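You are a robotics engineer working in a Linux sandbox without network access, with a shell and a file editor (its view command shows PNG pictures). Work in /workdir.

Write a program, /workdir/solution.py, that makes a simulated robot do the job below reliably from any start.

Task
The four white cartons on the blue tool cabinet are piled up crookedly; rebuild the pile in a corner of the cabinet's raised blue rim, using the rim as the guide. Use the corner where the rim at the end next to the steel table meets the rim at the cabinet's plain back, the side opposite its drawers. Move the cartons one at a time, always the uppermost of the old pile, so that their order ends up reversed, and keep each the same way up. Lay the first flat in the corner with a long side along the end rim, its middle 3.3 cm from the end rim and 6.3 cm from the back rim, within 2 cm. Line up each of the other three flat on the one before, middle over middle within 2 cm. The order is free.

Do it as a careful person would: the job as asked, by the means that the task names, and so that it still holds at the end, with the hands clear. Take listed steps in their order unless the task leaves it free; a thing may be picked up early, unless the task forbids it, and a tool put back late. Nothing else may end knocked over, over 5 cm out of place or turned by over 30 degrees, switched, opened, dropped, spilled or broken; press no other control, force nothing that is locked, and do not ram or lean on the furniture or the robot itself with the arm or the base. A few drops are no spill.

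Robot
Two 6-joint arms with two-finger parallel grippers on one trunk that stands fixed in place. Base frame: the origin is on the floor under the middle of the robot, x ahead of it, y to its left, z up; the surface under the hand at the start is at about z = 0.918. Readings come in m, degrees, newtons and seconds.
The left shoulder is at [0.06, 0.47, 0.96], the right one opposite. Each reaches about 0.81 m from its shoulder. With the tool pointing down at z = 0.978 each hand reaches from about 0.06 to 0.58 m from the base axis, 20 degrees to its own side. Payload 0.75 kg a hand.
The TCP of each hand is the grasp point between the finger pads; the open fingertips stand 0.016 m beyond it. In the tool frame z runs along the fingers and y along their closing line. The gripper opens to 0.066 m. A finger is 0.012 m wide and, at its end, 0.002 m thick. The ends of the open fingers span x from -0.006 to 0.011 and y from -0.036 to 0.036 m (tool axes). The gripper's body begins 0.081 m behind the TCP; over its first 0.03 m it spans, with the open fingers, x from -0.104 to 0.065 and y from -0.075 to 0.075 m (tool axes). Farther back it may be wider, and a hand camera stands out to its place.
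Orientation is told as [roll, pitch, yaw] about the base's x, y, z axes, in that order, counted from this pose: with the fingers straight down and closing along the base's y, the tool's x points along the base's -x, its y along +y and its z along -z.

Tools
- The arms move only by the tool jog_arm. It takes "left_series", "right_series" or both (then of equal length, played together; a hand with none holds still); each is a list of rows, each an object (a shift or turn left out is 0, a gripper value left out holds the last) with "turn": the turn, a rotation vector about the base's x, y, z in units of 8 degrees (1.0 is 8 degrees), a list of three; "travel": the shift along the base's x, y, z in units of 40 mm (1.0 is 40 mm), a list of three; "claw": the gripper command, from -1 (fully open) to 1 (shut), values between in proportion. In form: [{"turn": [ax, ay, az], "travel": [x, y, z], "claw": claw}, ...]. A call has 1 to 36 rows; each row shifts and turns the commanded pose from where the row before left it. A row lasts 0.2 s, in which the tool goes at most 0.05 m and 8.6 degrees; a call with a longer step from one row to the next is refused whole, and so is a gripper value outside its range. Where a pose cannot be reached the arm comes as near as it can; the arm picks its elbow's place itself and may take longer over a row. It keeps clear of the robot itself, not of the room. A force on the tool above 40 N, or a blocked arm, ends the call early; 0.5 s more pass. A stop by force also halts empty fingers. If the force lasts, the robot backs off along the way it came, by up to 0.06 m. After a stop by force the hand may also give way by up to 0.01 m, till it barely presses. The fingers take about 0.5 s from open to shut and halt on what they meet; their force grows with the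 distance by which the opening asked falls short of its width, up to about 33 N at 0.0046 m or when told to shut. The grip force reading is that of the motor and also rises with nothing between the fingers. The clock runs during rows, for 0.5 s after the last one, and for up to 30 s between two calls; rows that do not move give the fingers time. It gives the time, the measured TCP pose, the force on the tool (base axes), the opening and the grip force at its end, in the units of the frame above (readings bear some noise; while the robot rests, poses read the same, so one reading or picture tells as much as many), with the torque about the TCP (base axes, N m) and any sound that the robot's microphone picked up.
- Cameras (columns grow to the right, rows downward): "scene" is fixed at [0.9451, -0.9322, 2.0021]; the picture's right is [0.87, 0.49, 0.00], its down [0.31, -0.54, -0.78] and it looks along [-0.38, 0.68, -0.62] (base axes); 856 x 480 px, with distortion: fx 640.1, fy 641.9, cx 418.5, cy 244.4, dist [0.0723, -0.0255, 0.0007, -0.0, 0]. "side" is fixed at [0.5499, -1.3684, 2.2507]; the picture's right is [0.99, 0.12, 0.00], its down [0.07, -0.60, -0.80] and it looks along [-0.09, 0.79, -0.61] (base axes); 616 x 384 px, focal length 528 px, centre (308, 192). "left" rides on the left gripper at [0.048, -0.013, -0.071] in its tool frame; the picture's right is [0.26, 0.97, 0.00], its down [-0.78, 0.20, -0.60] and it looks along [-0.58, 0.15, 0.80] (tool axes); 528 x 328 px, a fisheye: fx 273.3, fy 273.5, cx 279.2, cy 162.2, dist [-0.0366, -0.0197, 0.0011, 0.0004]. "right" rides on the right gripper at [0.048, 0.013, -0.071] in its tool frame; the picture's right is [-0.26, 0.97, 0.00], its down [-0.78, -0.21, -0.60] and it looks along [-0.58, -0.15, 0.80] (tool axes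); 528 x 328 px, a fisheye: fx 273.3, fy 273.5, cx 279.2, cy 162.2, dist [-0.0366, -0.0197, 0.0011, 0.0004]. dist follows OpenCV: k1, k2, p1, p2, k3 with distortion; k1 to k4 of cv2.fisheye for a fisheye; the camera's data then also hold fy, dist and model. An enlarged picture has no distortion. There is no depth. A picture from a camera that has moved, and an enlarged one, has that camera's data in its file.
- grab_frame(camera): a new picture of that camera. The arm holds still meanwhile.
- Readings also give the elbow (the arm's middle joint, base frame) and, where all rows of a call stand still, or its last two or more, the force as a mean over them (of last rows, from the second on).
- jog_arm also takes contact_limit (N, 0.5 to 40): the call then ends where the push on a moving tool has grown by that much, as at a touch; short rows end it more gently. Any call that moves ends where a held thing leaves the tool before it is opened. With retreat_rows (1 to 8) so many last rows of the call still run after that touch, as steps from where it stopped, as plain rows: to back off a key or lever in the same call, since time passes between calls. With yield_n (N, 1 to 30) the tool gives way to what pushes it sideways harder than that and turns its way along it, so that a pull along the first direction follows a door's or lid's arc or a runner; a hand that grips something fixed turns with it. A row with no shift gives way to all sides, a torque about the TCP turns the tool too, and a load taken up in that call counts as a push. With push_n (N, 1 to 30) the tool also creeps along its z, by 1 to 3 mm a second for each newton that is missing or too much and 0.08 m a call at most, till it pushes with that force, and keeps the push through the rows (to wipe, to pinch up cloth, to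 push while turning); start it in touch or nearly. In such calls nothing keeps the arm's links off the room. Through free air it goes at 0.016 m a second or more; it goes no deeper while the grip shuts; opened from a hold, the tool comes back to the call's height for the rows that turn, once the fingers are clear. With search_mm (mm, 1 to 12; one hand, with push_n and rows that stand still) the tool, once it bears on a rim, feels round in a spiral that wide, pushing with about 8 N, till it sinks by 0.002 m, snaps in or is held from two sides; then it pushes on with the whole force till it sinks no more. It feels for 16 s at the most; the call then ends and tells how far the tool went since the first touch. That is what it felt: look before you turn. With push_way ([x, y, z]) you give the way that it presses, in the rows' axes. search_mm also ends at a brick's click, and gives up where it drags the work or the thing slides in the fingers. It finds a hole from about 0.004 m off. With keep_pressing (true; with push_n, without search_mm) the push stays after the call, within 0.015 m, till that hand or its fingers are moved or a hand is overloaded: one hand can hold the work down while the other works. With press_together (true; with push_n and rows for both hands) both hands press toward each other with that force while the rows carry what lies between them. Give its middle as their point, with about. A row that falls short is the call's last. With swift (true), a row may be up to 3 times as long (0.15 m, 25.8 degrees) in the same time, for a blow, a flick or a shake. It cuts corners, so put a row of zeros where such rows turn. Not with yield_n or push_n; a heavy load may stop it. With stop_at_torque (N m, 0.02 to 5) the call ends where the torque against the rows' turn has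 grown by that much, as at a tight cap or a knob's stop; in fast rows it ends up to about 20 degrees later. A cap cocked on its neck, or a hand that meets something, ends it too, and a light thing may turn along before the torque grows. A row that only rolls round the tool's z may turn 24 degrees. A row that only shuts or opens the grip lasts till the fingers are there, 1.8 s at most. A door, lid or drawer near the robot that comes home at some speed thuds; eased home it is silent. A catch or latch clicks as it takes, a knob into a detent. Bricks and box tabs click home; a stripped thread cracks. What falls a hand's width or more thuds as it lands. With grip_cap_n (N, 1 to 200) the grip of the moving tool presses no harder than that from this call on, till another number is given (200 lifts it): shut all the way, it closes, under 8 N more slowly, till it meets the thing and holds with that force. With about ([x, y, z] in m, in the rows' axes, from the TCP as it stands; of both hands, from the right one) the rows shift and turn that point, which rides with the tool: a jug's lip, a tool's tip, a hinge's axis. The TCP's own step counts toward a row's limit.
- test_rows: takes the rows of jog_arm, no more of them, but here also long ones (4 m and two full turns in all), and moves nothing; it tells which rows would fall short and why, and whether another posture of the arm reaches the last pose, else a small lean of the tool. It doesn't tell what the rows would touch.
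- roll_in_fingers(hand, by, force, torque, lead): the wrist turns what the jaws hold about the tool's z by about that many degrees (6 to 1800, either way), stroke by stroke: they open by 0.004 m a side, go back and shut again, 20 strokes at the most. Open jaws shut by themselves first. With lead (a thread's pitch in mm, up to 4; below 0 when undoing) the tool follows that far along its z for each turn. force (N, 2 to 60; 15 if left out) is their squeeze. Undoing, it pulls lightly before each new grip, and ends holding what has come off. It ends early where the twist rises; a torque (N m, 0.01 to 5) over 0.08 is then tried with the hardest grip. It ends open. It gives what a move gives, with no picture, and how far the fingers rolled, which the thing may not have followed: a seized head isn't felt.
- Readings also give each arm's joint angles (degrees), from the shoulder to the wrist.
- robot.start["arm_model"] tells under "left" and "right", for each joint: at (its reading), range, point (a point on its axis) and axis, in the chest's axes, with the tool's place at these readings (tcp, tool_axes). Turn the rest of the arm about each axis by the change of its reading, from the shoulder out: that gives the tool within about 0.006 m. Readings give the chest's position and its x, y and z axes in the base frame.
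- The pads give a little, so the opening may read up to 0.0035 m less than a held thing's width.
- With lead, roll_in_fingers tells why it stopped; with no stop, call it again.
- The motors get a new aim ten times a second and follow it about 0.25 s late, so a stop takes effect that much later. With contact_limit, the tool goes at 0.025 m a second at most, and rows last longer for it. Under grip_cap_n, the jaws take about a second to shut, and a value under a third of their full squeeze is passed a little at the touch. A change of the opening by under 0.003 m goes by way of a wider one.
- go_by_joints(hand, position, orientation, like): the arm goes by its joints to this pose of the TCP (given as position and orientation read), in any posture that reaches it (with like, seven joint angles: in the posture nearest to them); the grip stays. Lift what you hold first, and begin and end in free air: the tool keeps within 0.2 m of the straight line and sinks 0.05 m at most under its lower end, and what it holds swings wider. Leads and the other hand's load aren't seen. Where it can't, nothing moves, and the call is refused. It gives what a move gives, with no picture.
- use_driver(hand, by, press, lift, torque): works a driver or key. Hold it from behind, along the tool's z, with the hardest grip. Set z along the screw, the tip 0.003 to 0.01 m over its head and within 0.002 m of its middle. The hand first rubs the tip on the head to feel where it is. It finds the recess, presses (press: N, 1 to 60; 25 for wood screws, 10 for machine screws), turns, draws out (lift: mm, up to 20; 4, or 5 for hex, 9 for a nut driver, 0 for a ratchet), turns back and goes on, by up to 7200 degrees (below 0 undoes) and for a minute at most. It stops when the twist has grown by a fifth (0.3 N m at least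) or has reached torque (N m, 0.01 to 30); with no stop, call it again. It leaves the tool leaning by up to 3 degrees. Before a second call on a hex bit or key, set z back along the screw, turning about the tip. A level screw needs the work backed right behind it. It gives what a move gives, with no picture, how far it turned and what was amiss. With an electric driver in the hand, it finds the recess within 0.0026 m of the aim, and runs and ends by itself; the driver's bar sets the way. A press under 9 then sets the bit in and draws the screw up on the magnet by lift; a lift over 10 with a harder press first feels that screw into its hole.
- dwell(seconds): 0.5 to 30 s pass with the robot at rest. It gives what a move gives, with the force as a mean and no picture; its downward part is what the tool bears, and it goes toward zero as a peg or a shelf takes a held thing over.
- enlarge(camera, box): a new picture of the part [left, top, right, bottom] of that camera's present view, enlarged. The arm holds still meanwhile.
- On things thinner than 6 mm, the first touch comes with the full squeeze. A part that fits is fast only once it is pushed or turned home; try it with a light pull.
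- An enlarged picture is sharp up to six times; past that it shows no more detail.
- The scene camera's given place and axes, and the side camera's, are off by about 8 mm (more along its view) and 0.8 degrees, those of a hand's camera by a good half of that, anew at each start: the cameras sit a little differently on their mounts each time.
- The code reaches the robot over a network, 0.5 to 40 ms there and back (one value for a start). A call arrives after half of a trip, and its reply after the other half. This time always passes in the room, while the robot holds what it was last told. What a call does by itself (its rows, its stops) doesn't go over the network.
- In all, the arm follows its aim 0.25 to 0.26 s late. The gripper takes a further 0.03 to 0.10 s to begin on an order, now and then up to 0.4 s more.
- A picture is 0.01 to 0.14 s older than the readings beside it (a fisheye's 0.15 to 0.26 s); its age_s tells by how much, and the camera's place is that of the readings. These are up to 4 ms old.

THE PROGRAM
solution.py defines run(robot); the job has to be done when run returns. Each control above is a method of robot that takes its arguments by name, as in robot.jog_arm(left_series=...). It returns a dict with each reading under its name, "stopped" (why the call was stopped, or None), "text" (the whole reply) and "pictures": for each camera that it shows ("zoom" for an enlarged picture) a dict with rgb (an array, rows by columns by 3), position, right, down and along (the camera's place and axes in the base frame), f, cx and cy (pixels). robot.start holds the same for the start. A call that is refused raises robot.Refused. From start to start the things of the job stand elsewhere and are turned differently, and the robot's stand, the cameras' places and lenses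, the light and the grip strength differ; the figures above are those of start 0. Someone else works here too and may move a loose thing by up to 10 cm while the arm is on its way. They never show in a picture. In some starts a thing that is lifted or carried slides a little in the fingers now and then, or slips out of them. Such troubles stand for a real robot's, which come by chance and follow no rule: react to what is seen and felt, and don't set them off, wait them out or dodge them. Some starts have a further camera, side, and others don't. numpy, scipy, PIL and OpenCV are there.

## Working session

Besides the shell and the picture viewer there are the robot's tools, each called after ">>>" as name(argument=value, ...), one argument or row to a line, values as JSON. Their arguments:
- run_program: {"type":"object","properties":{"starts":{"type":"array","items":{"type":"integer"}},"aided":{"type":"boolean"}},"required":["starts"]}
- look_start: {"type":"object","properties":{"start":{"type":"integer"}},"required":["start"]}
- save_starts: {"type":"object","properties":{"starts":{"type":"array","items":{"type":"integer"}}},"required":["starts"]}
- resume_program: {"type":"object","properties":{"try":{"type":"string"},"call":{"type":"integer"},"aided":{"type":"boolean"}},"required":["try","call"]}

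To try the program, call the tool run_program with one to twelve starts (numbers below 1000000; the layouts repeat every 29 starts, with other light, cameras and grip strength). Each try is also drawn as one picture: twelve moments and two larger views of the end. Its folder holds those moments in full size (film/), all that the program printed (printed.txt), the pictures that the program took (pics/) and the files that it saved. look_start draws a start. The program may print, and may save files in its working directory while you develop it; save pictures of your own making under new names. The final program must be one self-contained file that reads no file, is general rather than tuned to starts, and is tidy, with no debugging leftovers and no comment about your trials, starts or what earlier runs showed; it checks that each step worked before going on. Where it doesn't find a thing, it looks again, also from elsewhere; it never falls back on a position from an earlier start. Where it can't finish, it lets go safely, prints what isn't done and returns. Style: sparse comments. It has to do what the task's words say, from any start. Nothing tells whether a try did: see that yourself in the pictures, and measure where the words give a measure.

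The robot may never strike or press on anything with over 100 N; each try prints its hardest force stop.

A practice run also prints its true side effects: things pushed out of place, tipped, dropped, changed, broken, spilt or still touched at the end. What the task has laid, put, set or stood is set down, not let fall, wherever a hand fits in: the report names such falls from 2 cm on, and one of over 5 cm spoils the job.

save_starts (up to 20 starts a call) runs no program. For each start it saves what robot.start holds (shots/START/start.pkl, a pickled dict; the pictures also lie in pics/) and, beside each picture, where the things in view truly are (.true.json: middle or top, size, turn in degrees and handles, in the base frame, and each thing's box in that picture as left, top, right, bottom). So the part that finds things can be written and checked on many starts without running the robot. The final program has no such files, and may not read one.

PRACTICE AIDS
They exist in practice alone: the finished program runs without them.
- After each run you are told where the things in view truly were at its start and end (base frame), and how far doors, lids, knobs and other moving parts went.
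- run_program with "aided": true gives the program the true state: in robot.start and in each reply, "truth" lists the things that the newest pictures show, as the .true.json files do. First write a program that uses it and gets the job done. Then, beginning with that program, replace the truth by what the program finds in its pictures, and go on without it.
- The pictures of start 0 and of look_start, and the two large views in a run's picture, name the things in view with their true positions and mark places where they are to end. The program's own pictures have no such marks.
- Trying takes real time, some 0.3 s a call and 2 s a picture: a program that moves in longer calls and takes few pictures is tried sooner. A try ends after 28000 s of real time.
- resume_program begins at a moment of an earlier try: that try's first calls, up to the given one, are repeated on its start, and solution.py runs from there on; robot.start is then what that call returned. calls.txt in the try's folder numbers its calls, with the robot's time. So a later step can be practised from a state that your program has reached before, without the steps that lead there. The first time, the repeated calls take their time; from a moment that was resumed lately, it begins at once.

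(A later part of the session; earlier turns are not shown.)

```bash
cd /workdir; cat src/p1_vision.py
```

```text
"""Restack four cartons in the rim corner of the tool cabinet.

A wire model of rim, cartons and fingers is fitted to the edges in the pictures. The fit steers the
fingers round each carton and the carton onto its place. What one arm cannot carry all the way is set
down where the other arm can take it.
"""
import contextlib
import itertools
from collections import Counter

import cv2
import numpy as np
from scipy.ndimage import gaussian_filter, grey_closing, map_coordinates
from scipy.spatial.transform import Rotation

CARTON = np.array([0.122, 0.060, 0.040])
MAT = np.array([0.442, 0.662])
MAT_Z = 0.89
RIM_WIDTH = 0.009
RIM_HEIGHT = 0.009
FROM_BACK_RIM = 0.063
FROM_END_RIM = 0.033

DEG = np.pi / 180
EX, EY, EZ = np.eye(3)
TOOL_DOWN = np.diag([-1.0, 1.0, -1.0])
HANDS = ("left", "right")

# Finger outline in the tool frame, y counted outward from the finger's inner face.
FINGER_TIP = np.array([0.0086, 0.0003, 0.016])
FINGER_TIP_FAR = np.array([-0.0015, 0.0, 0.016])
FINGER_BACK = np.array([0.0178, 0.0229, -0.032])
FINGER_ROOT_FAR = np.array([-0.0214, 0.0055, -0.040])
FINGER_HULL = np.array([[0.0095, 0.001, 0.017], [-0.0025, -0.0005, 0.017], [-0.035, 0.008, -0.075],
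                        [0.0190, 0.024, -0.032], [0.026, 0.032, -0.046], [0.026, 0.008, -0.046],
                        [0.020, 0.036, -0.075], [0.020, 0.008, -0.075]])

LIGHT_ON_DARK, ANY_EDGE, BLUE_EDGE = range(3)
BINS = 16


def turn(rotvec):
    return Rotation.from_rotvec(rotvec).as_matrix()


def rotvec(matrix):
    return Rotation.from_matrix(matrix).as_rotvec()


def norm(v):
    return np.sqrt(np.einsum("...i,...i", v, v))


def largest(v):
    return np.maximum(np.maximum(v[..., 0], v[..., 1]), v[..., 2])


def unit(v):
    return v / np.maximum(norm(v), 1e-12)[..., None]


def spread(metres, degrees):
    return np.r_[np.broadcast_to(metres, 3), np.broadcast_to(degrees, 3) * DEG]


class Frame:
    """A pose, given in its parent's frame or else in the room's."""

    def __init__(self, R=None, t=(0, 0, 0), parent=None):
        self.R = np.eye(3) if R is None else np.array(R, float)
        self.t = np.array(t, float)
        self.parent = parent

    def pose(self):
        if self.parent is None:
            return self.R, self.t
        R, t = self.parent.pose()
        return R @ self.R, R @ self.t + t

    def to_room(self, points):
        R, t = self.pose()
        return np.asarray(points) @ R.T + t

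    def to_local(self, points):
        R, t = self.pose()
        return (np.asarray(points) - t) @ R

    def attach(self, parent):
        R, t = self.pose()
        self.parent = parent
        if parent is not None:
            R, t = parent.pose()[0].T @ R, parent.to_local(t)
        self.R, self.t = R, t

    def is_at(self, other, metres, degrees):
        return norm(other.t - self.t) < metres and norm(rotvec(other.R @ self.R.T)) < degrees * DEG

    def rides_on(self, other):
        return self is other or (self.parent is not None and self.parent.rides_on(other))


class Box(Frame):
    def __init__(self, size, R=None, t=(0, 0, 0), parent=None):
        super().__init__(R, t, parent)
        self.half = np.array(size, float) / 2

    def blocks(self, eye, points, reach=1.0, grow=0.0):
        """Which of the sight lines from eye to points pass through the box."""
        start = self.to_local(eye)
        per_metre = 1 / (self.to_local(points) - start + 1e-12)
        middle, half = -start * per_metre, (self.half + grow) * np.abs(per_metre)
        enter, leave = largest(middle - half), -largest(-middle - half)
        return (enter < leave) & (leave > 0) & (enter < reach)

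    def distance(self, points):
        out = np.abs(self.to_local(points)) - self.half
        return norm(np.maximum(out, 0)) + np.minimum(largest(out), 0)

    def corners(self):
        return self.to_room(np.array(list(itertools.product((-1, 1), repeat=3))) * self.half)


def box_edges(half, step):
    """Points along a box's edges with their direction, the normals of the two faces there and an edge number."""
    parts = []
    for axis, sa, sb in itertools.product(range(3), (-1, 1), (-1, 1)):
        along, na, nb = np.eye(3)[axis], sa * np.eye(3)[(axis + 1) % 3], sb * np.eye(3)[(axis + 2) % 3]
        count = max(2, int(2 * half[axis] / step))
        s = (np.arange(count) + 0.5) / count * 2 - 1
        points = (na + nb) * half + np.outer(s * (half[axis] - 0.001), along)
        parts.append([points] + [np.tile(v, (count, 1)) for v in (along, na, nb)] + [np.full(count, len(parts))])
    return [np.concatenate(column) for column in zip(*parts)]


CARTON_EDGES = box_edges(CARTON / 2, 0.002)
SPARSE_EDGES = box_edges(CARTON / 2, 0.019)


class Cabinet(Frame):
    """Origin in the middle of the mat; x runs from the plain back to the drawers, y away from the steel table."""

    def __init__(self, x, y, yaw):
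        super().__init__(turn(EZ * yaw), (x, y, MAT_Z))
        self.rims = []
        for axis, sign in itertools.product((0, 1), (-1, 1)):
            size = np.r_[MAT + 2 * RIM_WIDTH, 2 * RIM_HEIGHT]
            size[axis] = RIM_WIDTH
            self.rims.append(Box(size, t=np.eye(3)[axis] * sign * (MAT[axis] + RIM_WIDTH) / 2, parent=self))

    def over_mat(self, points, margin=0.0):
        return (np.abs(self.to_local(points)[..., :2]) < MAT / 2 + margin).all(-1)

    def rim_lines(self, eye, step=0.004):
        """The rim's outline from eye: near sides show against the mat, far sides against the room."""
        eye = self.to_local(eye)
        parts = []
        for axis, sign in itertools.product((0, 1), (-1, 1)):
            out, along = sign * np.eye(3)[axis], np.eye(3)[1 - axis]
            s = np.arange(-MAT[1 - axis] / 2 + step, MAT[1 - axis] / 2, step)
            beyond = eye @ out - MAT[axis] / 2
            lines = [(0.0, out)] if beyond > -0.3 * eye[2] else []
            lines += [(RIM_WIDTH, -out)] if beyond < 0 else []
            for offset, blue_side in lines:
                points = out * (MAT[axis] / 2 + offset) + EZ * RIM_HEIGHT + np.outer(s, along)
                parts.append([self.to_room(points), np.tile(self.R @ along, (len(s), 1)),
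                              np.tile(self.R @ blue_side, (len(s), 1)), np.full(len(s), len(parts))])
        return [np.concatenate(column) for column in zip(*parts)]


class View:
    """A picture together with the frame of the camera that took it."""

    def __init__(self, picture, camera):
        self.camera = camera
        self.focal = np.array([picture["f"], picture.get("fy", picture["f"])])
        self.centre = np.array([picture["cx"], picture["cy"]])
        self.model = picture.get("model")
        self.dist = np.array(picture.get("dist", np.zeros(5)))
        self.rgb = picture["rgb"]
        self.size = np.array(self.rgb.shape[1::-1])
        rgb = cv2.GaussianBlur(self.rgb.astype(np.float32), (0, 0), 0.8)
        self.grey = rgb.mean(2)
        balance = np.median((rgb[..., 2] + 2) / (rgb[..., 0] + 2))
        self.blue = rgb[..., 2] / np.clip(balance, 0.9, 1.4) - rgb[..., 0]
        self.hidden = np.zeros(self.grey.shape, np.uint8)
        self.screens = []
        self._maps = None

    def project(self, points):
        p = self.camera.to_local(points)
        k = self.dist
        if self.model == "fisheye":
            side = np.maximum(norm(p[..., :2]), 1e-9)
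            angle = np.arctan2(side, p[..., 2])
            valid = angle < 1.1
            a2 = np.minimum(angle, 1.5) ** 2
            xy = p[..., :2] * (angle * (1 + a2 * (k[0] + a2 * (k[1] + a2 * (k[2] + a2 * k[3])))) / side)[..., None]
        else:
            xy = p[..., :2] / np.maximum(p[..., 2:], 1e-3)
            r2 = (xy ** 2).sum(-1)
            valid = (p[..., 2] > 0.01) & (r2 < 2.5)
            r2 = np.minimum(r2, 2.5)
            x, y = xy[..., 0], xy[..., 1]
            skew = np.stack([2 * k[2] * x * y + k[3] * (r2 + 2 * x * x), k[2] * (r2 + 2 * y * y) + 2 * k[3] * x * y], -1)
            xy = xy * (1 + r2 * (k[0] + r2 * (k[1] + r2 * k[4])))[..., None] + skew
        return xy * self.focal + self.centre - 0.5, valid

    def pixel(self, uv):
        return tuple(np.clip(np.rint(uv[..., i]), 0, self.size[i] - 1).astype(int) for i in (1, 0))

    def in_picture(self, uv, margin=3):
        return ((uv > margin) & (uv < self.size - 1 - margin)).all(-1)

    def sees(self, points, boxes=()):
        uv, valid = self.project(points)
        valid &= self.in_picture(uv) & (self.hidden[self.pixel(uv)] == 0)
        eye = self.camera.pose()[1]
        for box in (*boxes, *self.screens):
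            valid &= ~box.blocks(eye, points, 0.999)
        return uv, valid

    def hide_fingers(self, tool, gap):
        for side in (-1, 1):
            hull = (FINGER_HULL + EY * gap / 2) * [1, side, 1]
            s = np.linspace(0, 1, 12)[:, None]
            for a, b, c in itertools.combinations(hull, 3):
                outline = np.concatenate([a + s * (b - a), b + s * (c - b), c + s * (a - c)])
                uv = self.project(tool.to_room(outline))[0]
                cv2.fillPoly(self.hidden, [np.rint(uv).astype(np.int32)], 1)
        self.hidden = cv2.dilate(self.hidden, np.ones((3, 3), np.uint8))
        self._maps = None

    def edge_maps(self):
        """Distance to the nearest edge pixel, for each kind of edge and each direction."""
        if self._maps is None:
            level = cv2.GaussianBlur(self.grey, (0, 0), 2.0) + 25
            self._maps = np.empty((3, BINS) + self.grey.shape, np.uint8)
            for kind, image, least in ((LIGHT_ON_DARK, self.grey, 0.05), (ANY_EDGE, self.grey, 0.014),
                                       (BLUE_EDGE, self.blue, 0.02)):
                gx, gy = (cv2.Sobel(image, cv2.CV_32F, i, 1 - i) / 8 for i in (1, 0))
                ridge = cv2.Canny((gx * 64).astype(np.int16), (gy * 64).astype(np.int16), 32, 32, L2gradient=True)
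                rows, cols = np.nonzero((ridge > 0) & (np.hypot(gx, gy) > least * level) & (self.hidden == 0))
                angle = np.arctan2(gy[rows, cols], gx[rows, cols]) * BINS / (2 * np.pi)
                period = BINS // 2 if kind == ANY_EDGE else BINS
                for b in range(period):
                    near = np.abs((angle - b + period / 2) % period - period / 2) < 0.9
                    mask = np.ones(image.shape, np.uint8)
                    mask[rows[near], cols[near]] = 0
                    self._maps[kind, b::period] = 3 * np.minimum(cv2.distanceTransform(mask, cv2.DIST_L2, 5), 85)
        return self._maps

    def edge_distance(self, uv, normal, kind):
        direction = np.rint(np.arctan2(normal[..., 1], normal[..., 0]) * BINS / (2 * np.pi)).astype(int) % BINS
        return self.edge_maps()[(kind, direction) + self.pixel(uv)] / np.float32(3)

    def edge_offsets(self, uv, normal, kind, reach):
        """Offset along each normal to the best edge within reach pixels, and that edge's strength from 0 to 1."""
        steps = np.arange(-np.ceil(reach.max()) - 2, np.ceil(reach.max()) + 2.1, 0.5)
        along = normal[:, ::-1] * [1, -1]
        at = (uv[:, None, None] + steps[None, :, None, None] * normal[:, None, None]
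              + np.array([-1.5, 0, 1.5])[None, None, :, None] * along[:, None, None])
        grey, blue = (map_coordinates(image, [at[..., 1], at[..., 0]], order=1, mode="nearest").mean(2)
                      for image in (self.grey, self.blue))
        profile = np.where((kind == BLUE_EDGE)[:, None], blue, grey)
        slope = (profile[:, 4:] - profile[:, :-4]) / 2
        slope = np.where((kind == ANY_EDGE)[:, None], np.abs(slope), slope)
        contrast = slope / (grey[:, 2:-2] + 25) / np.array([0.05, 0.014, 0.02])[kind][:, None]
        steps = steps[3:-3]
        before, here, after = slope[:, :-2], slope[:, 1:-1], slope[:, 2:]
        contrast = np.where((here >= before) & (here > after) & (contrast[:, 1:-1] > 0.6), contrast[:, 1:-1], 0)
        merit = np.sqrt(contrast) * np.exp(-(steps / reach[:, None]) ** 2) * (np.abs(steps) <= reach[:, None])
        best = (np.arange(len(uv)), merit.argmax(1))
        bend = np.maximum(2 * here[best] - before[best] - after[best], 1e-6)
        offset = steps[best[1]] + np.clip(0.25 * (after[best] - before[best]) / bend, -0.25, 0.25)
        return offset, np.where(merit[best] > 0, np.minimum(contrast[best] / 1.5, 1), 0)


class Samples:
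    """Points on the model's edges that one view should show, thinned to a few pixels apart."""

    def __init__(self, view, owner, points, along, inward, kind, line, error, boxes=()):
        uv, keep = view.sees(points, boxes)
        slope = np.stack([view.project(points + 1e-5 * e)[0] - uv for e in np.eye(3)], -1) / 1e-5
        normal = unit(np.einsum("nij,nj->ni", slope, along))[:, ::-1] * [1, -1]
        normal *= np.where(np.einsum("ni,nij,nj->n", normal, slope, inward) < 0, -1, 1)[:, None]
        gap = np.minimum(np.r_[0, norm(np.diff(uv, axis=0))], 50)
        keep &= np.diff(np.cumsum(gap) // 5, prepend=-1) > 0
        self.view, self.owner = view, owner
        self.points, self.uv, self.slope, self.normal = points[keep], uv[keep], slope[keep], normal[keep]
        self.kind, self.line = np.broadcast_to(kind, len(points))[keep], line[keep]
        self.scale = view.focal[0] / norm(self.points - view.camera.pose()[1])
        self.sigma = np.hypot(0.6, error * self.scale)
        # Errors along one edge go together, so a long edge counts for less than its samples.
        self.weight = 1 / np.sqrt(1 + np.bincount(self.line, minlength=1)[self.line] / 6)

    def jacobian(self, frames):
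        J = np.zeros((len(self.uv), 2, 6 * len(frames)))
        for i, frame in enumerate(frames):
            sign = int(self.owner.rides_on(frame)) - int(self.view.camera.rides_on(frame))
            if sign:
                axes = np.eye(3) if frame.parent is None else frame.parent.pose()[0]
                lever = (self.points - frame.pose()[1])[:, None]
                J[..., 6 * i:6 * i + 6] = sign * np.concatenate(
                    [self.slope @ axes, np.cross(lever, self.slope) @ axes], -1)
        return J


def carton_edges(view, R, centres, edges, cabinet, others):
    """For a carton at each centre: its edge points, their inward direction and kind, and which of them face the camera."""
    eye = view.camera.pose()[1]
    local, _, na, nb = (column @ R.T for column in edges[:4])
    points = centres[..., None, :] + local
    way = points - eye
    fa, fb = (-(unit(way) * n).sum(-1) for n in (na, nb))
    outline = np.minimum(fa, fb) < 0
    shown = np.where(outline, np.maximum(fa, fb) > 0, np.minimum(fa, fb) > 0.05)
    behind = eye + way * ((cabinet.t[2] - eye[2]) / np.minimum(way[..., 2:], -1e-6))
    on_dark = outline & cabinet.over_mat(behind, -0.005)
    for other in others:
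        on_dark &= ~other.blocks(eye, points, np.inf, 0.002)
    return points, -np.where((fa > fb)[..., None], nb, na), np.where(on_dark, LIGHT_ON_DARK, ANY_EDGE), shown


def shrunk(boxes):
    return [Box(2 * box.half - 0.002, *box.pose()) for box in boxes]


def carton_samples(view, carton, cabinet, others):
    R, centre = carton.pose()
    points, inward, kind, shown = carton_edges(view, R, centre, CARTON_EDGES, cabinet, others)
    samples = Samples(view, carton, points[shown], CARTON_EDGES[1][shown] @ R.T, inward[shown], kind[shown],
                      CARTON_EDGES[4][shown], 0.0004, shrunk(others) + cabinet.rims)
    ray = centre - view.camera.pose()[1]
    if norm(ray) > 0.8:
        # From afar a carton's size in the picture is too rough a measure of its distance.
        samples.slope -= (samples.slope @ unit(ray))[..., None] * unit(ray)
    return samples


def scene_samples(views, cabinet, cartons):
    found = []
    for view in views:
        points, along, blue_side, line = cabinet.rim_lines(view.camera.pose()[1])
        found.append(Samples(view, cabinet, points, along, blue_side, BLUE_EDGE, line, 0.0008, cartons))
        found += [carton_samples(view, c, cabinet, [o for o in cartons if o is not c]) for c in cartons]
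    return [s for s in found if len(s.uv)]


def finger_samples(view, tool, gap):
    s = np.linspace(0.04, 0.96, 40)[:, None]
    parts = []
    for side in (-1, 1):
        for a, b, outward in ((FINGER_TIP, FINGER_BACK, EX + EY), (FINGER_TIP_FAR, FINGER_ROOT_FAR, -EX),
                              (FINGER_TIP, FINGER_TIP_FAR, EZ)):
            parts.append([(a + s * (b - a) + EY * gap / 2) * [1, side, 1], np.tile((b - a) * [1, side, 1], (len(s), 1)),
                          np.tile(outward * [1, side, 1], (len(s), 1)), np.full(len(s), len(parts))])
    points, along, outward, line = (np.concatenate(column) for column in zip(*parts))
    R = tool.pose()[0]
    return [Samples(view, tool, tool.to_room(points), along @ R.T, outward @ R.T, LIGHT_ON_DARK, line, 0.0002)]


class Fit:
    """Moves frames, each within its spread, till the model's edges lie on those in the pictures."""

    def __init__(self, sampler, spreads):
        self.sampler = sampler
        self.frames = list(spreads)
        self.sigma = np.maximum(np.concatenate([spreads[f] for f in self.frames]), 1e-7)
        self.origin = [(f.R.copy(), f.t.copy()) for f in self.frames]
        self.x = np.zeros(len(self.sigma))
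        self.matches = []

    def apply(self, x):
        self.x = x
        for frame, (R, t), step in zip(self.frames, self.origin, (x * self.sigma).reshape(-1, 6)):
            frame.R, frame.t = turn(step[3:]) @ R, t + step[:3]
        return self

    def search(self, tries, width):
        """Coarse alignment from many random starts; gives the distinct outcomes, best first."""
        samples = self.sampler()
        size = len(self.x)
        if not samples:
            return [self.x]
        J = [(s.jacobian(self.frames) * self.sigma).astype(np.float32) for s in samples]
        across = [np.einsum("ni,nij->nj", s.normal, j) for s, j in zip(samples, J)]
        X = np.random.default_rng(0).normal(size=(tries, size)) * min(1.0, width / 24)
        X[0] = 0
        for w in np.geomspace(width, 2.5, 10):
            H, g, score = np.tile(np.eye(size), (tries, 1, 1)), -(X + self.x), 0.0
            for s, j, a in zip(samples, J, across):
                uv = s.uv + (j @ X.T).transpose(2, 0, 1)
                d, ahead, behind = (s.view.edge_distance(uv + k * 1.5 * s.normal, s.normal, s.kind) for k in (0, 1, -1))
                trust = s.weight * np.where(s.kind == ANY_EDGE, 0.4, 1) * s.view.in_picture(uv, 0)
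                pull = trust / (1 + (d / w) ** 2) ** 2 / (w / 2) ** 2
                H += (a.T * pull[:, None]) @ a
                g += (pull * d * np.clip((behind - ahead) / 3, -1, 1)) @ a
                score += (trust / (1 + (d / (1.5 + s.sigma)) ** 2)).sum(1)
            X += np.linalg.solve(H, g[..., None])[..., 0]
        X += self.x
        everything = np.concatenate(across)
        best = []
        for x in X[np.argsort(0.5 * (X ** 2).sum(1) - score)]:
            if all(np.percentile(np.abs(everything @ (x - other)), 90) > 3 for other in best):
                best.append(x)
        return best

    def refine(self, reaches=(6, 4, 3, 2.5)):
        size = len(self.x)
        for reach in reaches:
            samples = self.sampler()
            if not samples:
                self.matches = []
                return self
            J = np.concatenate([np.einsum("ni,nij->nj", s.normal, s.jacobian(self.frames)) for s in samples]) * self.sigma
            found = [s.view.edge_offsets(s.uv, s.normal, s.kind, reach + s.sigma) for s in samples]
            offset, strength = (np.concatenate(column) for column in zip(*found))
            sigma = np.concatenate([s.sigma for s in samples])
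            trust = strength * np.concatenate([s.weight for s in samples])
            step = np.zeros(size)
            for slack in (reach / 2, reach / 4, 0.0, 0.0):
                width = np.hypot(sigma, slack)
                weight = trust / (1 + ((offset - J @ step) / (1.5 * width)) ** 2) ** 2 / width ** 2
                H = np.eye(size) + (J.T * weight) @ J
                step = np.linalg.solve(H, J.T @ (weight * offset) - self.x)
            self.apply(self.x + step)
        hit = (np.abs(offset - J @ step) < 0.5 + 1.5 * sigma) * strength
        self.matches = list(zip(samples, np.split(hit, np.cumsum([len(s.uv) for s in samples])[:-1])))
        return self

    def merit(self):
        gain = sum((s.weight * np.where(s.kind == ANY_EDGE, 0.6 * (hit - 0.2), hit - 0.4)).sum() for s, hit in self.matches)
        return gain - 0.5 * (self.x ** 2).sum()

    def solve(self, tries=40, keep=3, width=24.0):
        outcomes = []
        for x in self.search(tries, width)[:keep]:
            self.apply(x).apply(self.search(4, 8.0)[0]).refine((5, 3))
            outcomes.append((self.merit(), self.x))
        return self.apply(max(outcomes, key=lambda o: o[0])[1]).refine((3, 2.5))

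    def support(self, owner, view=None):
        """Share of an object's edges in sight that were found, and how many samples that rests on."""
        parts = [(s.weight * np.where(s.kind == ANY_EDGE, 0.5, 1), hit) for s, hit in self.matches
                 if s.owner is owner and view in (None, s.view)]
        total = sum(w.sum() for w, _ in parts)
        return (sum(w @ hit for w, hit in parts) / total if total else 0.0), sum(len(w) for w, _ in parts)

    def shows(self, owner, views, least, unseen):
        """The best support among the views that hold at least so many of an object's samples."""
        return max((share for share, count in (self.support(owner, view) for view in views) if count >= least), default=unseen)


def widening(fits, quality):
    """Tries one (fit, tries, width) after another till the quality is good; keeps the best if that will do."""
    outcomes = []
    for fit, tries, width in fits:
        outcomes.append((quality(fit.solve(tries, 3, width)), len(outcomes), fit, fit.x))
        fit.apply(0 * fit.x)
        if outcomes[-1][0] > 0.85:
            break
    best, _, fit, x = max(outcomes, key=lambda outcome: outcome[0] - 0.05 * outcome[1])
    if best > 0.6:
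        fit.apply(x)
    return best > 0.6


def grid(*axes):
    return np.stack(np.meshgrid(*axes, indexing="ij"), -1).reshape(-1, len(axes))


def surface(size, centre=(0, 0, 0), step=0.02):
    points = grid(*[np.linspace(-1, 1, 2 + int(side / step)) for side in size])
    return points[np.abs(points).max(1) > 0.999] * size / 2 + centre


def edge_match(view, points, along, inward, kind, slack, boxes=()):
    """How well each model point lies on a like edge (0 to 1) given slack metres, and whether it is in sight."""
    uv, seen = view.sees(points, boxes)
    normal = unit(view.project(points + 1e-4 * along)[0] - uv)[..., ::-1] * [1, -1]
    normal *= np.where(((view.project(points + 1e-4 * inward)[0] - uv) * normal).sum(-1) < 0, -1, 1)[..., None]
    width = 1 + slack * view.focal[0] / norm(points - view.camera.pose()[1])
    return 1 / (1 + (view.edge_distance(uv, normal, kind) / width) ** 2), seen


def guess_cabinet(views):
    """The pose, with the back toward the robot, at which the rim's outline lies best on blue edges."""
    best = (-np.inf, None)
    for step, shifts, yaws in ((0.03, grid(np.arange(0.3, 0.9, 0.03), np.arange(-0.5, 0.8, 0.03)), np.arange(-30, 31, 6)),
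                               (0.01, grid(*[np.arange(-0.04, 0.041, 0.01)] * 2), np.arange(-6, 7, 2))):
        x, y, yaw = best[1] or (0, 0, 0)
        for angle in yaw + yaws * DEG:
            cabinet = Cabinet(0, 0, angle)
            points, along, blue_side, _ = cabinet.rim_lines(EZ, 0.05)
            points = points + np.c_[shifts + [x, y], np.zeros(len(shifts))][:, None]
            score = sum(np.multiply(*edge_match(view, points, along, blue_side, BLUE_EDGE, step / 2)).sum(1) for view in views)
            best = max(best, (score.max(), (*(shifts[score.argmax()] + [x, y]), angle)), key=lambda b: b[0])
        best = (-np.inf, best[1])
    return Cabinet(*best[1])


def light_level(view, cabinet):
    """The grey above which a pixel is not mat."""
    points = cabinet.to_room(np.c_[grid(*[np.linspace(-0.48, 0.48, 25)] * 2) * MAT, np.zeros(625)])
    uv, seen = view.sees(points)
    return 1.35 * np.median(view.grey[view.pixel(uv[seen])]) + 15 if seen.any() else 0.0


UPRIGHT, ON_SIDE, ON_END = np.eye(3), turn(EX * np.pi / 2), turn(EY * np.pi / 2)
FLAT_LIES = (UPRIGHT, ON_SIDE, ON_END)
LEANING_LIES = [turn(axis * angle * DEG) @ lie
                for axis, lie in ((EX, UPRIGHT), (EY, UPRIGHT), (EY, ON_SIDE)) for angle in (22, 45, 68)]


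def up_axis(R):
    """The carton's own axis that points most nearly up."""
    i = np.abs(R[2]).argmax()
    return np.eye(3)[i] * np.sign(R[2, i])


def tilt_of(R):
    return np.arccos(min(1.0, np.abs(R[2]).max()))


def levelled(R):
    return turn(unit(np.cross(R @ up_axis(R), EZ)) * tilt_of(R)) @ R


def half_height(R):
    return np.abs(R[2]) @ CARTON / 2


def freedom(carton, metres, degrees):
    """The spread of a carton at rest: one that lies flat can only slide and swivel."""
    if tilt_of(carton.R) < 0.1 * DEG:
        return spread((metres, metres, 0), (0, 0, degrees))
    return spread(metres, degrees)


def guess_carton(views, cabinet, others, lie, floor, spots, step, count):
    """The likeliest distinct poses for one more carton that lies like this at the height of floor, over these spots."""
    centres = np.c_[spots, np.full(len(spots), floor + half_height(lie))]
    centres = centres[cabinet.over_mat(centres, 0.01)]
    for other in others:
        centres = centres[other.distance(centres) > 0.012]
    core = grid(*[(-0.009, 0.009)] * 3)
    in_sight = np.zeros(len(centres), bool)
    light = np.ones(len(centres), bool)
    for view in views:
        uv, seen = view.sees(centres[:, None] + core, others)
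        in_sight |= seen.any(1)
        light &= (seen & (view.grey[view.pixel(uv)] < light_level(view, cabinet))).mean(1) < 0.6
    centres = centres[in_sight & light]
    if not len(centres):
        return []
    yaws = np.arange(0, 180, 7.5) * DEG if tilt_of(lie) < DEG else np.arange(0, 360, 12) * DEG
    scores = np.zeros((len(yaws), len(centres)))
    for score, yaw in zip(scores, yaws):
        R = turn(EZ * yaw) @ lie
        for view in views:
            points, inward, kind, shown = carton_edges(view, R, centres, SPARSE_EDGES, cabinet, others)
            match, seen = edge_match(view, points, SPARSE_EDGES[1] @ R.T, inward, kind, step / 3, shrunk(others))
            score += (shown * seen * np.where(kind == ANY_EDGE, 0.7 * (match - 0.25), match - 0.3)).sum(1)
    found = []
    while len(found) < count and scores.max() > 0:
        i, j = np.unravel_index(scores.argmax(), scores.shape)
        found.append(Box(CARTON, turn(EZ * yaws[i]) @ lie, centres[j]))
        scores[np.outer(np.abs(np.sin(yaws - yaws[i])) < 0.2, norm(centres - centres[j]) < 0.015)] = 0
    return found


def fit_carton(views, cabinet, others, guesses, free=False):
    """Each guess refined, as (merit, support, carton), best first."""
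    outcomes = []
    for guess in guesses:
        carton = Box(CARTON, guess.R, guess.t)
        fit = Fit(lambda: [s for s in (carton_samples(v, carton, cabinet, others) for v in views) if len(s.uv)],
                  {carton: spread(0.005, 8) if free else freedom(carton, 0.006, 6)})
        fit.apply(fit.search(8, 12.0)[0]).refine((5, 3, 2.5))
        outcomes.append((fit.merit(), fit.support(carton)[0], carton))
    return sorted(outcomes, key=lambda o: -o[0])


def around(centre, radius, step):
    offsets = grid(*[np.arange(-radius, radius + step / 2, step)] * 2)
    return centre[:2] + offsets[norm(offsets) <= radius + step / 2]


def find_cartons(views, cabinet, others, lie, floor, spots, step, count=3):
    return fit_carton(views, cabinet, others, guess_carton(views, cabinet, others, lie, floor, spots, step, count))


def find_under(views, cabinet, others, top, count):
    """A pile of so many cartons from this one down."""
    pile = [top] + [Box(CARTON, top.R, top.t - EZ * CARTON[2] * i) for i in range(1, count)]
    for i in 2 * list(range(1, count)):
        found = find_cartons(views, cabinet, others + pile[:i] + pile[i + 1:], UPRIGHT, pile[i].t[2] - CARTON[2] / 2,
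                             around(top.t, 0.02, 0.004), 0.004, 4)
        pile[i] = max([(0.0, 0.0, pile[i]), *found], key=lambda f: f[0] - (norm(f[2].t[:2] - top.t[:2]) / 0.018) ** 4)[2]
    return pile


def take_pose(carton, seen):
    """Moves a carton to where one was seen, by the least turn that looks the same."""
    alike = (seen.R * signs for signs in ((1, 1, 1), (1, -1, -1), (-1, 1, -1), (-1, -1, 1)))
    carton.R, carton.t = max(alike, key=lambda R: (R * carton.R).sum()), seen.t.copy()


def labels(views, carton, others):
    """The print on each long side in sight, as a unit vector; read backward, it is the print upside down."""
    x, z = np.meshgrid(np.linspace(-0.042, 0.042, 57), np.linspace(-0.014, 0.014, 29))
    for view, side in itertools.product(views, (-1, 1)):
        points = carton.to_room(np.stack([side * x, np.full_like(x, side * CARTON[1] / 2), z], -1))
        uv, seen = view.sees(points, shrunk(others))
        if side * unit(carton.to_local(view.camera.pose()[1]))[1] > 0.25 and seen.mean() > 0.9:
            grey = map_coordinates(view.grey, [uv[..., 1], uv[..., 0]], order=1, mode="nearest")
            ink = gaussian_filter(grey_closing(grey, (13, 3)) - grey, (1.5, 2.5)).ravel()
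            yield unit(ink - ink.mean())
```

```bash
cd /workdir; cat src/p2_arm.py; cat dev/replay.py dev/debug_tail.py dev/t_sheet.py dev/ev.sh; ls runs | tail -30
```

```text
SHOULDERS = {"left": np.array([0.06, 0.47, 0.96]), "right": np.array([0.06, -0.47, 0.96])}
UPPER_ARM, FOREARM, WRIST = 0.3059, 0.3, 0.2
# Joint order: base turn, upper arm from upright, elbow bend, wrist roll, wrist bend, tool roll.
PLAN_LIMITS = np.array([[-150, -60, 20, -150, 12, -160], [150, 76, 150, 150, 121, 160]]) * DEG
AIM_LIMITS = np.array([[-172, -88, 14, -172, -100, -172], [172, 80, 162, 172, 124, 172]]) * DEG
# How far the joints may be from their readings, followed by the spread of the shoulder's place.
OFFSET_SPREAD = np.r_[np.array([0.9, 0.15, 0.15, 2.3, 1.1, 2.0]) * DEG, spread((0.01, 0.01, 0.003), 0.4)]
OPEN_GAP = 0.066
PAD = np.array([0.0035, 0.0, 0.016])
LENS = np.array([0.048, 0.0, -0.071])
# Sizes and middles of the finger rail, the hand camera, the housing opposite it and the wrist.
HAND_PARTS = (((0.07, 0.152, 0.045), (0, 0, -0.0925)), ((0.036, 0.056, 0.034), (0.048, 0, -0.083)),
              ((0.09, 0.056, 0.055), (-0.075, 0, -0.1025)), ((0.074, 0.074, 0.115), (0, 0, -0.1675)))


class Trouble(Exception):
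    """A step went wrong; the job can go on after a new look."""


class Halt(Exception):
    """The job cannot go on."""


def about(axis, angles):
    angles = np.asarray(angles, float)
    return turn(np.outer(angles.ravel(), axis)).reshape(angles.shape + (3, 3))


def limited(vector, length):
    return unit(vector) * min(norm(vector), length)


def joint_angles(hand, R, t, least_bend=0.0):
    wrist = t - WRIST * R[..., 2] - SHOULDERS[hand]
    cosine = (norm(wrist) ** 2 - UPPER_ARM ** 2 - FOREARM ** 2) / (2 * UPPER_ARM * FOREARM)
    bend = np.arccos(np.clip(cosine, -1, np.cos(least_bend)))
    base = np.arctan2(wrist[..., 1], wrist[..., 0])
    lift = (np.arctan2(norm(wrist[..., :2]), wrist[..., 2])
            - np.arctan2(FOREARM * np.sin(bend), UPPER_ARM + FOREARM * np.cos(bend)))
    M = np.swapaxes(about(EZ, base) @ about(EY, lift + bend), -1, -2) @ R
    return np.stack([base, lift, bend, np.arctan2(M[..., 1, 2], M[..., 0, 2]), np.arccos(np.clip(M[..., 2, 2], -1, 1)),
                     np.arctan2(M[..., 2, 1], -M[..., 2, 0])], -1)


def links(hand, q):
    """Axes and far end of the upper arm, the forearm and the tool."""
    q = np.moveaxis(q, -1, 0)
    upper = about(EZ, q[0]) @ about(EY, q[1])
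    fore = upper @ about(EY, q[2])
    tool = fore @ about(EZ, q[3]) @ about(EY, q[4]) @ about(EZ, q[5])
    elbow = SHOULDERS[hand] + UPPER_ARM * upper[..., 2]
    wrist = elbow + FOREARM * fore[..., 2]
    return (upper, elbow), (fore, wrist), (tool, wrist + WRIST * tool[..., 2])


def joint_room(q):
    return np.minimum(q - PLAN_LIMITS[0], PLAN_LIMITS[1] - q).min(-1)


def friction_lag(q):
    """How far each joint trails its aim while it turns; at the shoulder this grows with the reach."""
    reach = np.abs(UPPER_ARM * np.sin(q[..., 1]) + FOREARM * np.sin(q[..., 1] + q[..., 2]))
    return np.stack(np.broadcast_arrays(0.1, 0.2 + 2.1 * reach, 0.3, 0.12, 0.2, 0.1), -1) * DEG


def paced(q, rows):
    """A path of joint angles resampled row by row, with a soft start and stop; rows is what each step may take."""
    effort = np.r_[0, np.cumsum(np.maximum(rows, np.abs(np.diff(q, axis=0)).max(1) / (8 * DEG)))]
    count = int(effort[-1] + min(effort[-1], 2)) + 1
    speed = np.minimum(1, np.minimum(np.arange(count) + 0.5, count - 0.5 - np.arange(count)) / 2)
    times = np.r_[0, np.cumsum(speed)] / speed.sum() * effort[-1]
    return np.stack([np.interp(times, effort, column) for column in q.T], -1)


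def with_lead(q):
    """Aims that run ahead of each joint by what friction holds it back, and ease off at the end."""
    aims, sense = [], np.zeros(6)
    for i, lag in enumerate(friction_lag(q)):
        ahead = q[i:] - q[i]
        clear = np.abs(ahead) > 0.2 * lag
        sense = np.where(clear.any(0), np.sign(ahead[clear.argmax(0), range(6)]), sense)
        aims.append(q[i] + sense * lag)
    return np.array([*aims, aims[-1], q[-1]])


def camera_frame(picture):
    axes = np.array([picture["right"], picture["down"], picture["along"]]).T
    return Frame(turn(rotvec(axes)), picture["position"])


class Arm:
    """One arm. Its tool frame is where the pictures put the tool, which is not quite where the motors do."""

    def __init__(self, robot, hand):
        self.robot, self.hand = robot, hand
        self.tool = Frame()
        self.sightings = {}
        self.offsets = np.zeros(6)
        self.rest = Frame()
        self.mount = None
        self.load = None
        self.read(robot.start)
        self.aim = self.reading

    def read(self, reply):
        R = Rotation.from_euler("xyz", reply[self.hand + "_orientation"], degrees=True).as_matrix() @ TOOL_DOWN
        self.reading = Frame(R, reply[self.hand + "_position"])
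        self.q = joint_angles(self.hand, self.reading.R, self.reading.t)
        self.gap = reply[self.hand + "_finger_gap"]
        self.tool.R, self.tool.t = self.pose_at(self.q)

    def pose_at(self, q):
        R, t = links(self.hand, q + self.offsets)[2]
        return self.rest.R @ R, t + self.rest.t

    def joints_for(self, R, t):
        return joint_angles(self.hand, self.rest.R.T @ R, t - self.rest.t, AIM_LIMITS[0, 2]) - self.offsets

    def accept_tool(self):
        """Explains the tool poses seen so far by offsets of the joints, and keeps what is left of the latest."""
        R, t = links(self.hand, self.q + 1e-5 * np.eye(6))[2]
        slopes = np.c_[t - self.reading.t, rotvec(R @ self.reading.R.T)].T / 1e-5
        seen = np.r_[self.tool.t - self.reading.t, rotvec(self.tool.R @ self.reading.R.T)]
        self.sightings[tuple(np.rint(self.q / 0.4))] = np.c_[slopes, np.eye(6), seen] / spread(0.002, 0.35)[:, None]
        rows = np.concatenate([*self.sightings.values(), np.c_[np.diag(1 / OFFSET_SPREAD), np.zeros(12)]])
        self.offsets = np.linalg.lstsq(rows[:, :-1], rows[:, -1], rcond=None)[0][:6]
        R, t = links(self.hand, self.q + self.offsets)[2]
        self.rest = Frame(self.tool.R @ R.T, self.tool.t - t)

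    def boxes(self):
        R, t = self.tool.pose()
        fingers = [((0.03, 0.02, 0.097), (0, side * (self.gap / 2 + 0.01), -0.0325)) for side in (-1, 1)]
        parts = [Box(size, R, t + R @ centre) for size, centre in (*fingers, *HAND_PARTS)]
        return parts + [Box((0.08, 0.08, 0.36), axes, end - 0.15 * axes[:, 2]) for axes, end in links(self.hand, self.q)[:2]]

    def holds(self):
        return self.gap > CARTON[2] - 0.008

    def check(self, reply):
        self.read(reply)
        if reply["stopped"]:
            self.aim = self.reading
            raise Trouble(f"the {self.hand} arm was {reply['stopped']}")
        if self.load is not None and not self.holds():
            raise Trouble("a carton has left the fingers")

    def jog(self, rows):
        for first in range(0, len(rows), 36):
            self.check(self.robot.jog_arm(**{self.hand + "_series": rows[first:first + 36]}))

    def path(self, poses):
        """Close-set joint angles from here through the poses."""
        stops = [self.q] + [self.joints_for(pose.R, pose.t) for pose in poses]
        steps = (np.linspace(a, b, 3 + int(np.abs(b - a).max() / (1.5 * DEG)))[1:] for a, b in zip(stops, stops[1:]))
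        return np.concatenate([[self.q], *steps])

    def follow(self, poses, pace=0.035):
        """Goes through the poses at pace metres a row, keeping the present sag of the arm under its aim."""
        sag = Frame(turn(limited(rotvec(self.aim.R @ self.reading.R.T), 4 * DEG)), limited(self.aim.t - self.reading.t, 0.025))
        q = self.path(poses)
        q = with_lead(paced(q, norm(np.diff(self.pose_at(q)[1], axis=0)) / pace))
        rows = []
        for R, t in zip(*links(self.hand, np.clip(q, *AIM_LIMITS))[2]):
            aim = Frame(sag.R @ R, t + sag.t)
            shift, swing = (aim.t - self.aim.t) / 0.04, rotvec(aim.R @ self.aim.R.T) / (8 * DEG)
            parts = 1 + int(max(norm(shift) / 1.2, norm(swing) / 1.05))
            rows += [{"travel": (shift / parts).tolist(), "turn": (swing / parts).tolist()}] * parts
            self.aim = aim
        self.jog(rows)

    def shift(self, by, pace):
        self.follow([Frame(self.tool.R, self.tool.t + by)], pace)

    def settle(self, pose, tolerance):
        for _ in range(3):
            if self.tool.is_at(pose, tolerance, 1.5):
                break
            self.follow([pose], 0.012)
            if not self.tool.is_at(pose, 0.025, 6):
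                raise Trouble(f"the {self.hand} arm does not get where it is sent")

    def centre_on(self, carton, axis, tolerance):
        """Brings the pads over the carton's middle plane, if it can by the base joint, which has the least friction."""
        across, shoulder = carton.R @ axis, SHOULDERS[self.hand]
        for _ in range(4):
            pad = self.tool.to_room(PAD)
            off, lever = (pad - carton.t) @ across, np.cross(EZ, pad - shoulder) @ across
            if abs(off) < tolerance:
                break
            if abs(lever) > 0.15:
                swing = turn(EZ * -off / lever)
                self.follow([Frame(swing @ self.tool.R, shoulder + swing @ (self.tool.t - shoulder))])
            else:
                self.shift(-off * across, 0.012)

    def set_claw(self, claw):
        self.jog([{"claw": claw}] * 4)

    def let_go(self):
        carton, self.load = self.load, None
        carton.attach(None)
        return carton

    def look(self):
        self.check(self.robot.dwell(seconds=0.5))
        picture = self.robot.grab_frame(camera=self.hand)["pictures"][self.hand]
        mount = self.mount
        if mount is None:
            mount = camera_frame(picture)
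            mount.attach(self.reading)
        view = View(picture, Frame(mount.R, mount.t, self.tool))
        if self.mount is not None:
            view.hide_fingers(self.tool, self.gap)
        return view

    def calibrate(self):
        """Places the hand camera by the outline of the open fingers; gives the view, or None if they don't show well."""
        view = self.look()
        fit = Fit(lambda: finger_samples(view, self.tool, self.gap), {view.camera: spread(0.0045, 0.4)}).solve()
        share, count = fit.support(self.tool)
        if share < 0.7 or count < 20:
            return None
        self.mount = Frame(view.camera.R, view.camera.t)
        view.hide_fingers(self.tool, self.gap)
        return view
"""Replays a recorded run through the current sources as far as the calls agree in kind."""
from dev.tools import *
import os,re
from PIL import Image
class Diverged(BaseException): pass
class Fake:
    replay=True
    class Refused(Exception): pass
    def __init__(s,run):
        s.dir=glob.glob(f'/workdir/runs/{run}*')[0]
        s.log=pickle.load(open(s.dir+'/rec.pkl','rb'))['log']; s.i=0
        s.files={}
        for f in sorted(glob.glob(s.dir+'/pics/*.json')):
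            if 'true' in f: continue
            s.files.setdefault(re.sub(r'^\d+_','',os.path.basename(f))[:-5],[]).append(f[:-5]+'.png')
        s.used={}
        s.paths={}
        for i,(n,k,r) in enumerate(s.log):
            for c in r['pictures']:
                j=s.used.get(c,0); s.used[c]=j+1
                s.paths[i,c]=s.files[c][j] if j<len(s.files[c]) else None
        s.start=s.reply(0)
    def reply(s,i):
        r=dict(s.log[i][2]); r['pictures']={c:dict(p,rgb=np.array(Image.open(s.paths[i,c]).convert('RGB'))) for c,p in r['pictures'].items()}
        return r
    def __getattr__(s,n):
        def call(**k):
            s.i+=1
            if s.i>=len(s.log) or s.log[s.i][0]!=n: raise Diverged((s.i,n,s.log[s.i][0] if s.i<len(s.log) else None))
            return s.reply(s.i)
        return call
def debug_module(src=None,verbose=1):
    if src:
        m=types.ModuleType('S'); exec(compile(open(src).read(),src,'exec'),m.__dict__); m.VERBOSE=verbose; return m
    m=load(); m.VERBOSE=verbose
    exec(compile(open('/workdir/dev/debug_tail.py').read(),'/workdir/dev/debug_tail.py','exec'),m.__dict__)
    return m


# ---- debug wrapper (development only) ----
import pickle as _pk, time as _tm, traceback as _tb
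def _f(v,s='%.1f'): return ' '.join(s%x for x in np.ravel(v))
class _Rec:
    def __init__(s,robot):
        s._r=robot; s.start=robot.start; s.Refused=robot.Refused; s.log=[('start',{},s._strip(robot.start))]; s.t=0; s.truth=None
    def _strip(s,r):
        r=dict(r); r['pictures']={k:{a:b for a,b in v.items() if a!='rgb'} for k,v in (r.get('pictures') or {}).items()}; return r
    def __getattr__(s,n):
        def call(**k):
            r=getattr(s._r,n)(**k); s.log.append((n,k,s._strip(r))); s.t=r.get('time_s',s.t)
            if r.get('truth'): s.truth=r['truth']
            if r.get('stopped') or 'sound' in r.get('text','').lower() or 'thud' in r.get('text','').lower(): _p('!!',n,r.get('stopped'),'|',r['text'][:400].replace('\n',' / '))
            return r
        return call
_R=[None]; _MOV=[]; _ERR=[]; _FITS=[]; _V=[1]
_OUT=[None]
def _p(*a): print('[%3d %5.1f]'%(len(_R[0].log)-1,_R[0].t),*a,file=_OUT[0],flush=True)
def _yaw(R): return np.degrees(np.arctan2(R[1,0],R[0,0]))
def _wrap(cls,name,after=None,before=None):
    old=getattr(cls,name) if not isinstance(cls,dict) else cls[name]
    def new(*a,**k):
        t0=_tm.process_time(); b=before(*a,**k) if before else None
        try: r=old(*a,**k)
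        except Exception as e:
            if after: after(e,b,_tm.process_time()-t0,*a,**k)
            raise
        if after: after(r,b,_tm.process_time()-t0,*a,**k)
        return r
    if isinstance(cls,dict): cls[name]=new
    else: setattr(cls,name,new)
_wrap(Fit,'refine',lambda r,b,dt,s,*a,**k:_FITS.append(s) if (not _FITS or _FITS[-1] is not s) else None)
def _mv(r,b,dt,s,poses,pace=0):
    _MOV.append((s.hand,b[0],s.q.copy(),s.joints_for(poses[-1].R,poses[-1].t),s.aim.R,s.aim.t,poses[-1].t-b[1],s.tool.t-poses[-1].t,s.load is not None,b[2]))
    if _V[0]>1: _p('   follow',s.hand,'by',_f((poses[-1].t-b[1])*1000,'%.0f'),'miss',_f((s.tool.t-poses[-1].t)*1000),'rot',_f(rotvec(s.tool.R@poses[-1].R.T)/DEG),'bend %.0f'%(s.q[2]/DEG),'n',len(poses))
_wrap(Arm,'follow',_mv,lambda s,*a,**k:(s.q.copy(),s.tool.t.copy(),__import__('sys')._getframe(2).f_code.co_name))
def _lie(R):
    u=up_axis(R); return ('E' if u[0] else 'S' if u[1] else 'U' if u[2]>0 else 'D')+('' if tilt_of(R)<0.01 else '~%.0f'%(tilt_of(R)/DEG))
def _tru(sc,c):
    T=_R[0].truth
    if not T: return ''
    T=T['things'] if isinstance(T,dict) else T
    cab=[x['top'] for x in T if x['name']=='tool cabinet top']
    if cab: _R[0].cab=np.array(cab[0])
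    cs=[x for x in T if 'carton' in x['name']]
    if not cs or 'cab' not in _R[0].__dict__: return ''
    R,t=c.pose(); l=sc.cabinet.to_local(t)
    x=min(cs,key=lambda x:norm(np.array(x['centre'])-_R[0].cab-l))
    return 'vs truth '+_f((l-(np.array(x['centre'])-_R[0].cab))*1000)+' yaw %.1f tilt %.1f/%s'%((_yaw(sc.cabinet.R.T@R)-x['yaw']-90+90)%180-90,tilt_of(R)/DEG,x['tilt'])
def _sup(sc,f):
    vs=[]
    for s,_ in f.matches:
        if s.view not in vs: vs.append(s.view)
    return ' | '.join(' '.join('%d/%d'%(100*f.support(o,v)[0],f.support(o,v)[1]) for o in [sc.cabinet]+sc.cartons) for v in vs)
def _seen(name):
    def after(r,b,dt,sc,*a,**k):
        arm=[x for x in a if isinstance(x,Arm)]; c=[x for x in a if isinstance(x,Box)] or ([arm[0].load] if arm and arm[0].load is not None else sc.cartons[-1:])
        m=name+(' FAIL' if isinstance(r,Exception) or r is False else '')+' %.1fs '%dt
        if _FITS and sc.cabinet is not None: m+=_sup(sc,_FITS[-1])
        if arm:
            e=Frame(arm[0].tool.R@arm[0].reading.R.T,arm[0].tool.t-arm[0].reading.t); m+='  err '+_f(e.t*1000)+' r '+_f(rotvec(e.R)/DEG)
            _ERR.append((name,arm[0].hand,arm[0].q.copy(),arm[0].reading.R,e.R,e.t,arm[0].load is not None))
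        if c: m+='  '+_tru(sc,c[0])
        _p(m)
        if name in('survey','search') and sc.cabinet is not None:
            _p('  cab',_f(sc.cabinet.t,'%.3f'),'%.1f'%_yaw(sc.cabinet.R))
            for c in sc.order: _p('  ',_f(c.t,'%.3f'),'%.1f'%_yaw(c.R),_lie(c.R),'LOST' if c in sc.lost else '',_tru(sc,c))
        if _HOOK[0]: _HOOK[0](name,sc,_FITS[:])
        del _FITS[:]
    return after
_HOOK=[None]
for _n in ('survey','place_tool','confirm','watch','watch_load','search'):
    if hasattr(Scene,_n): _wrap(Scene,_n,_seen(_n))
def _cal(r,b,dt,s):
    f=_FITS[-1]; _p('calibrate',s.hand,'%.2f/%d'%f.support(s.tool),_f(f.x*f.sigma*([1000]*3+[57.3]*3)))
_wrap(Arm,'calibrate',_cal)
def _gi(g,R):
    up=up_axis(R); return '%.0f/%.0f/%.0f/%.0f'%(np.degrees(np.arctan2(-g.R[0,:,0]@up,-g.R[0,:,2]@up)),1000*g.pad[0,0]*np.sign(g.R[0,0,0]),np.degrees(np.arcsin(g.R[0,:,2]@g.across[0])),1000*g.approach(R)[0][0])
def _pl(r,b,dt,sc,c,g,*a):
    if r is None or isinstance(r,Exception): return _p('PLAN FAIL %.1fs'%dt,r)
    _p('PLAN %.1fs'%dt,'#%d'%sc.order.index(c),r[0].hand,'grip',_gi(r[1],c.R),'from',_f(c.t,'%.3f'),'%.0f'%_yaw(c.R),_lie(c.R),'to',_f(r[2].t,'%.3f'),'%.0f'%_yaw(r[2].R),_lie(r[2].R),'direct' if g is not None and norm(r[2].t-g.t)<1e-6 else 'RELAY')
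_wrap(globals(),'plan_move',_pl)
_wrap(Arm,'set_claw',lambda r,b,dt,s,c:_p('claw',c,'gap %.4f'%s.gap))
_wrap(Arm,'centre_on',lambda r,b,dt,s,c,ax,tol:_p('   centred %.1f mm in %d'%(1000*(s.tool.to_room(PAD)-c.t)@(c.R@ax),len(_R[0].log)-b)) if _V[0]>1 and not isinstance(r,Exception) else None,lambda *a:len(_R[0].log))
def _rl(r,b,dt,sc,c,views):
    if sc.label is not None: _p('   label',_f([l@sc.label for l in labels(views,c,sc.others(c))],'%.2f'),_lie(c.R),'FLIPPED' if c.R[:,2]@b<0 else '')
_wrap(Scene,'read_label',_rl,lambda sc,c,v:c.R[:,2].copy())
_wrap(globals(),'plan_push',lambda r,b,dt,sc,c:r is None or isinstance(r,Exception) or _p('PUSH %.1fs'%dt,r[0].hand,_f(r[2]*1000)))
_wrap(Trouble,'__init__',lambda r,b,dt,s,*a:_p('TROUBLE',*a))
_wrap(Halt,'__init__',lambda r,b,dt,s,*a:_p('HALT',*a))
_DROPPED=set(); _RNG=[None]
if VERBOSE>=3:
    _jog=Arm.jog
    def _dropjog(s,rows):
        import sys
        names=[]; f=sys._getframe()
        while f: names.append(f.f_code.co_name); f=f.f_back
        if _RNG[0] is None: _RNG[0]=np.random.default_rng(int(abs(_R[0].start['pictures']['scene']['position'][0])*1e6)+VERBOSE)
        if s.load is not None and 'travel' in names and s.load not in _DROPPED and len(rows)>6:
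            _DROPPED.add(s.load)
            if _RNG[0].uniform()<0.75:
                i=int(_RNG[0].integers(1,len(rows)-4))
                for r in rows[:i+1:-1]: s.aim=Frame(turn(-np.array(r['turn'])*8*DEG)@s.aim.R,s.aim.t-np.array(r['travel'])*0.04)
                rows=rows[:i]+[dict(r,claw=-1.0) for r in rows[i:i+2]]+[{'claw':-1.0}]*2+[{'claw':1.0}]*4
                _p('FORCED DROP at row',i)
                _jog(s,rows)
                raise Trouble('forced')
        _jog(s,rows)
    Arm.jog=_dropjog
_run=run
def run(robot):
    _R[0]=_Rec(robot); _V[0]=VERBOSE; _w=_tm.time()
    if getattr(robot,'replay',False) is not True: _OUT[0]=open('dbg.txt','w')
    try: _run(_R[0])
    except Exception as e: _p(_tb.format_exc()[-1500:]); print('CRASH',repr(e))
    _p('END cpu %.0f wall %.0f'%(_tm.process_time(),_tm.time()-_w),_tm.ctime())
    if getattr(robot,'replay',False) is not True:
        _pk.dump({'log':_R[0].log,'mov':_MOV,'err':_ERR},open('rec.pkl','wb'))
import sys; from tools import *
run=sys.argv[1]; cols=int(sys.argv[2])
ims=[]
for n in sys.argv[3:]:
    f=glob.glob(f'/workdir/runs/{run}/pics/{int(n):03d}_*.png')[0]
    im=cv2.imread(f); im=cv2.resize(im,(int(im.shape[1]*300/im.shape[0]),300),interpolation=cv2.INTER_AREA); ims.append(label(im,f.split('/')[-1]))
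sheet(ims,cols,'s.png',1600)
#!/bin/bash
# events of a run
grep "PLAN\|PUSH\|TROUBLE\|HALT\|FORCED\|search\|FLIPPED\|Traceback\|Error" /workdir/runs/$1*/dbg.txt | sed 's/ 0\/0//g; s/ err .* vs/ vs/; s/; the commanded.*//' | cut -c1-${2:-150}
015_start140
016_start118
017_start118
018_start118
019_start118
020_start118
020_start125
020_start147
020_start176
021_start2
021_start31
021_start7
021_start9
022_start1
022_start11
022_start2
022_start5
022_start6
023_start206
023_start211
023_start213
023_start219
023_start221
023_start222
023_start223
023_start226
023_start228
023_start229
023_start230
023_start231
```

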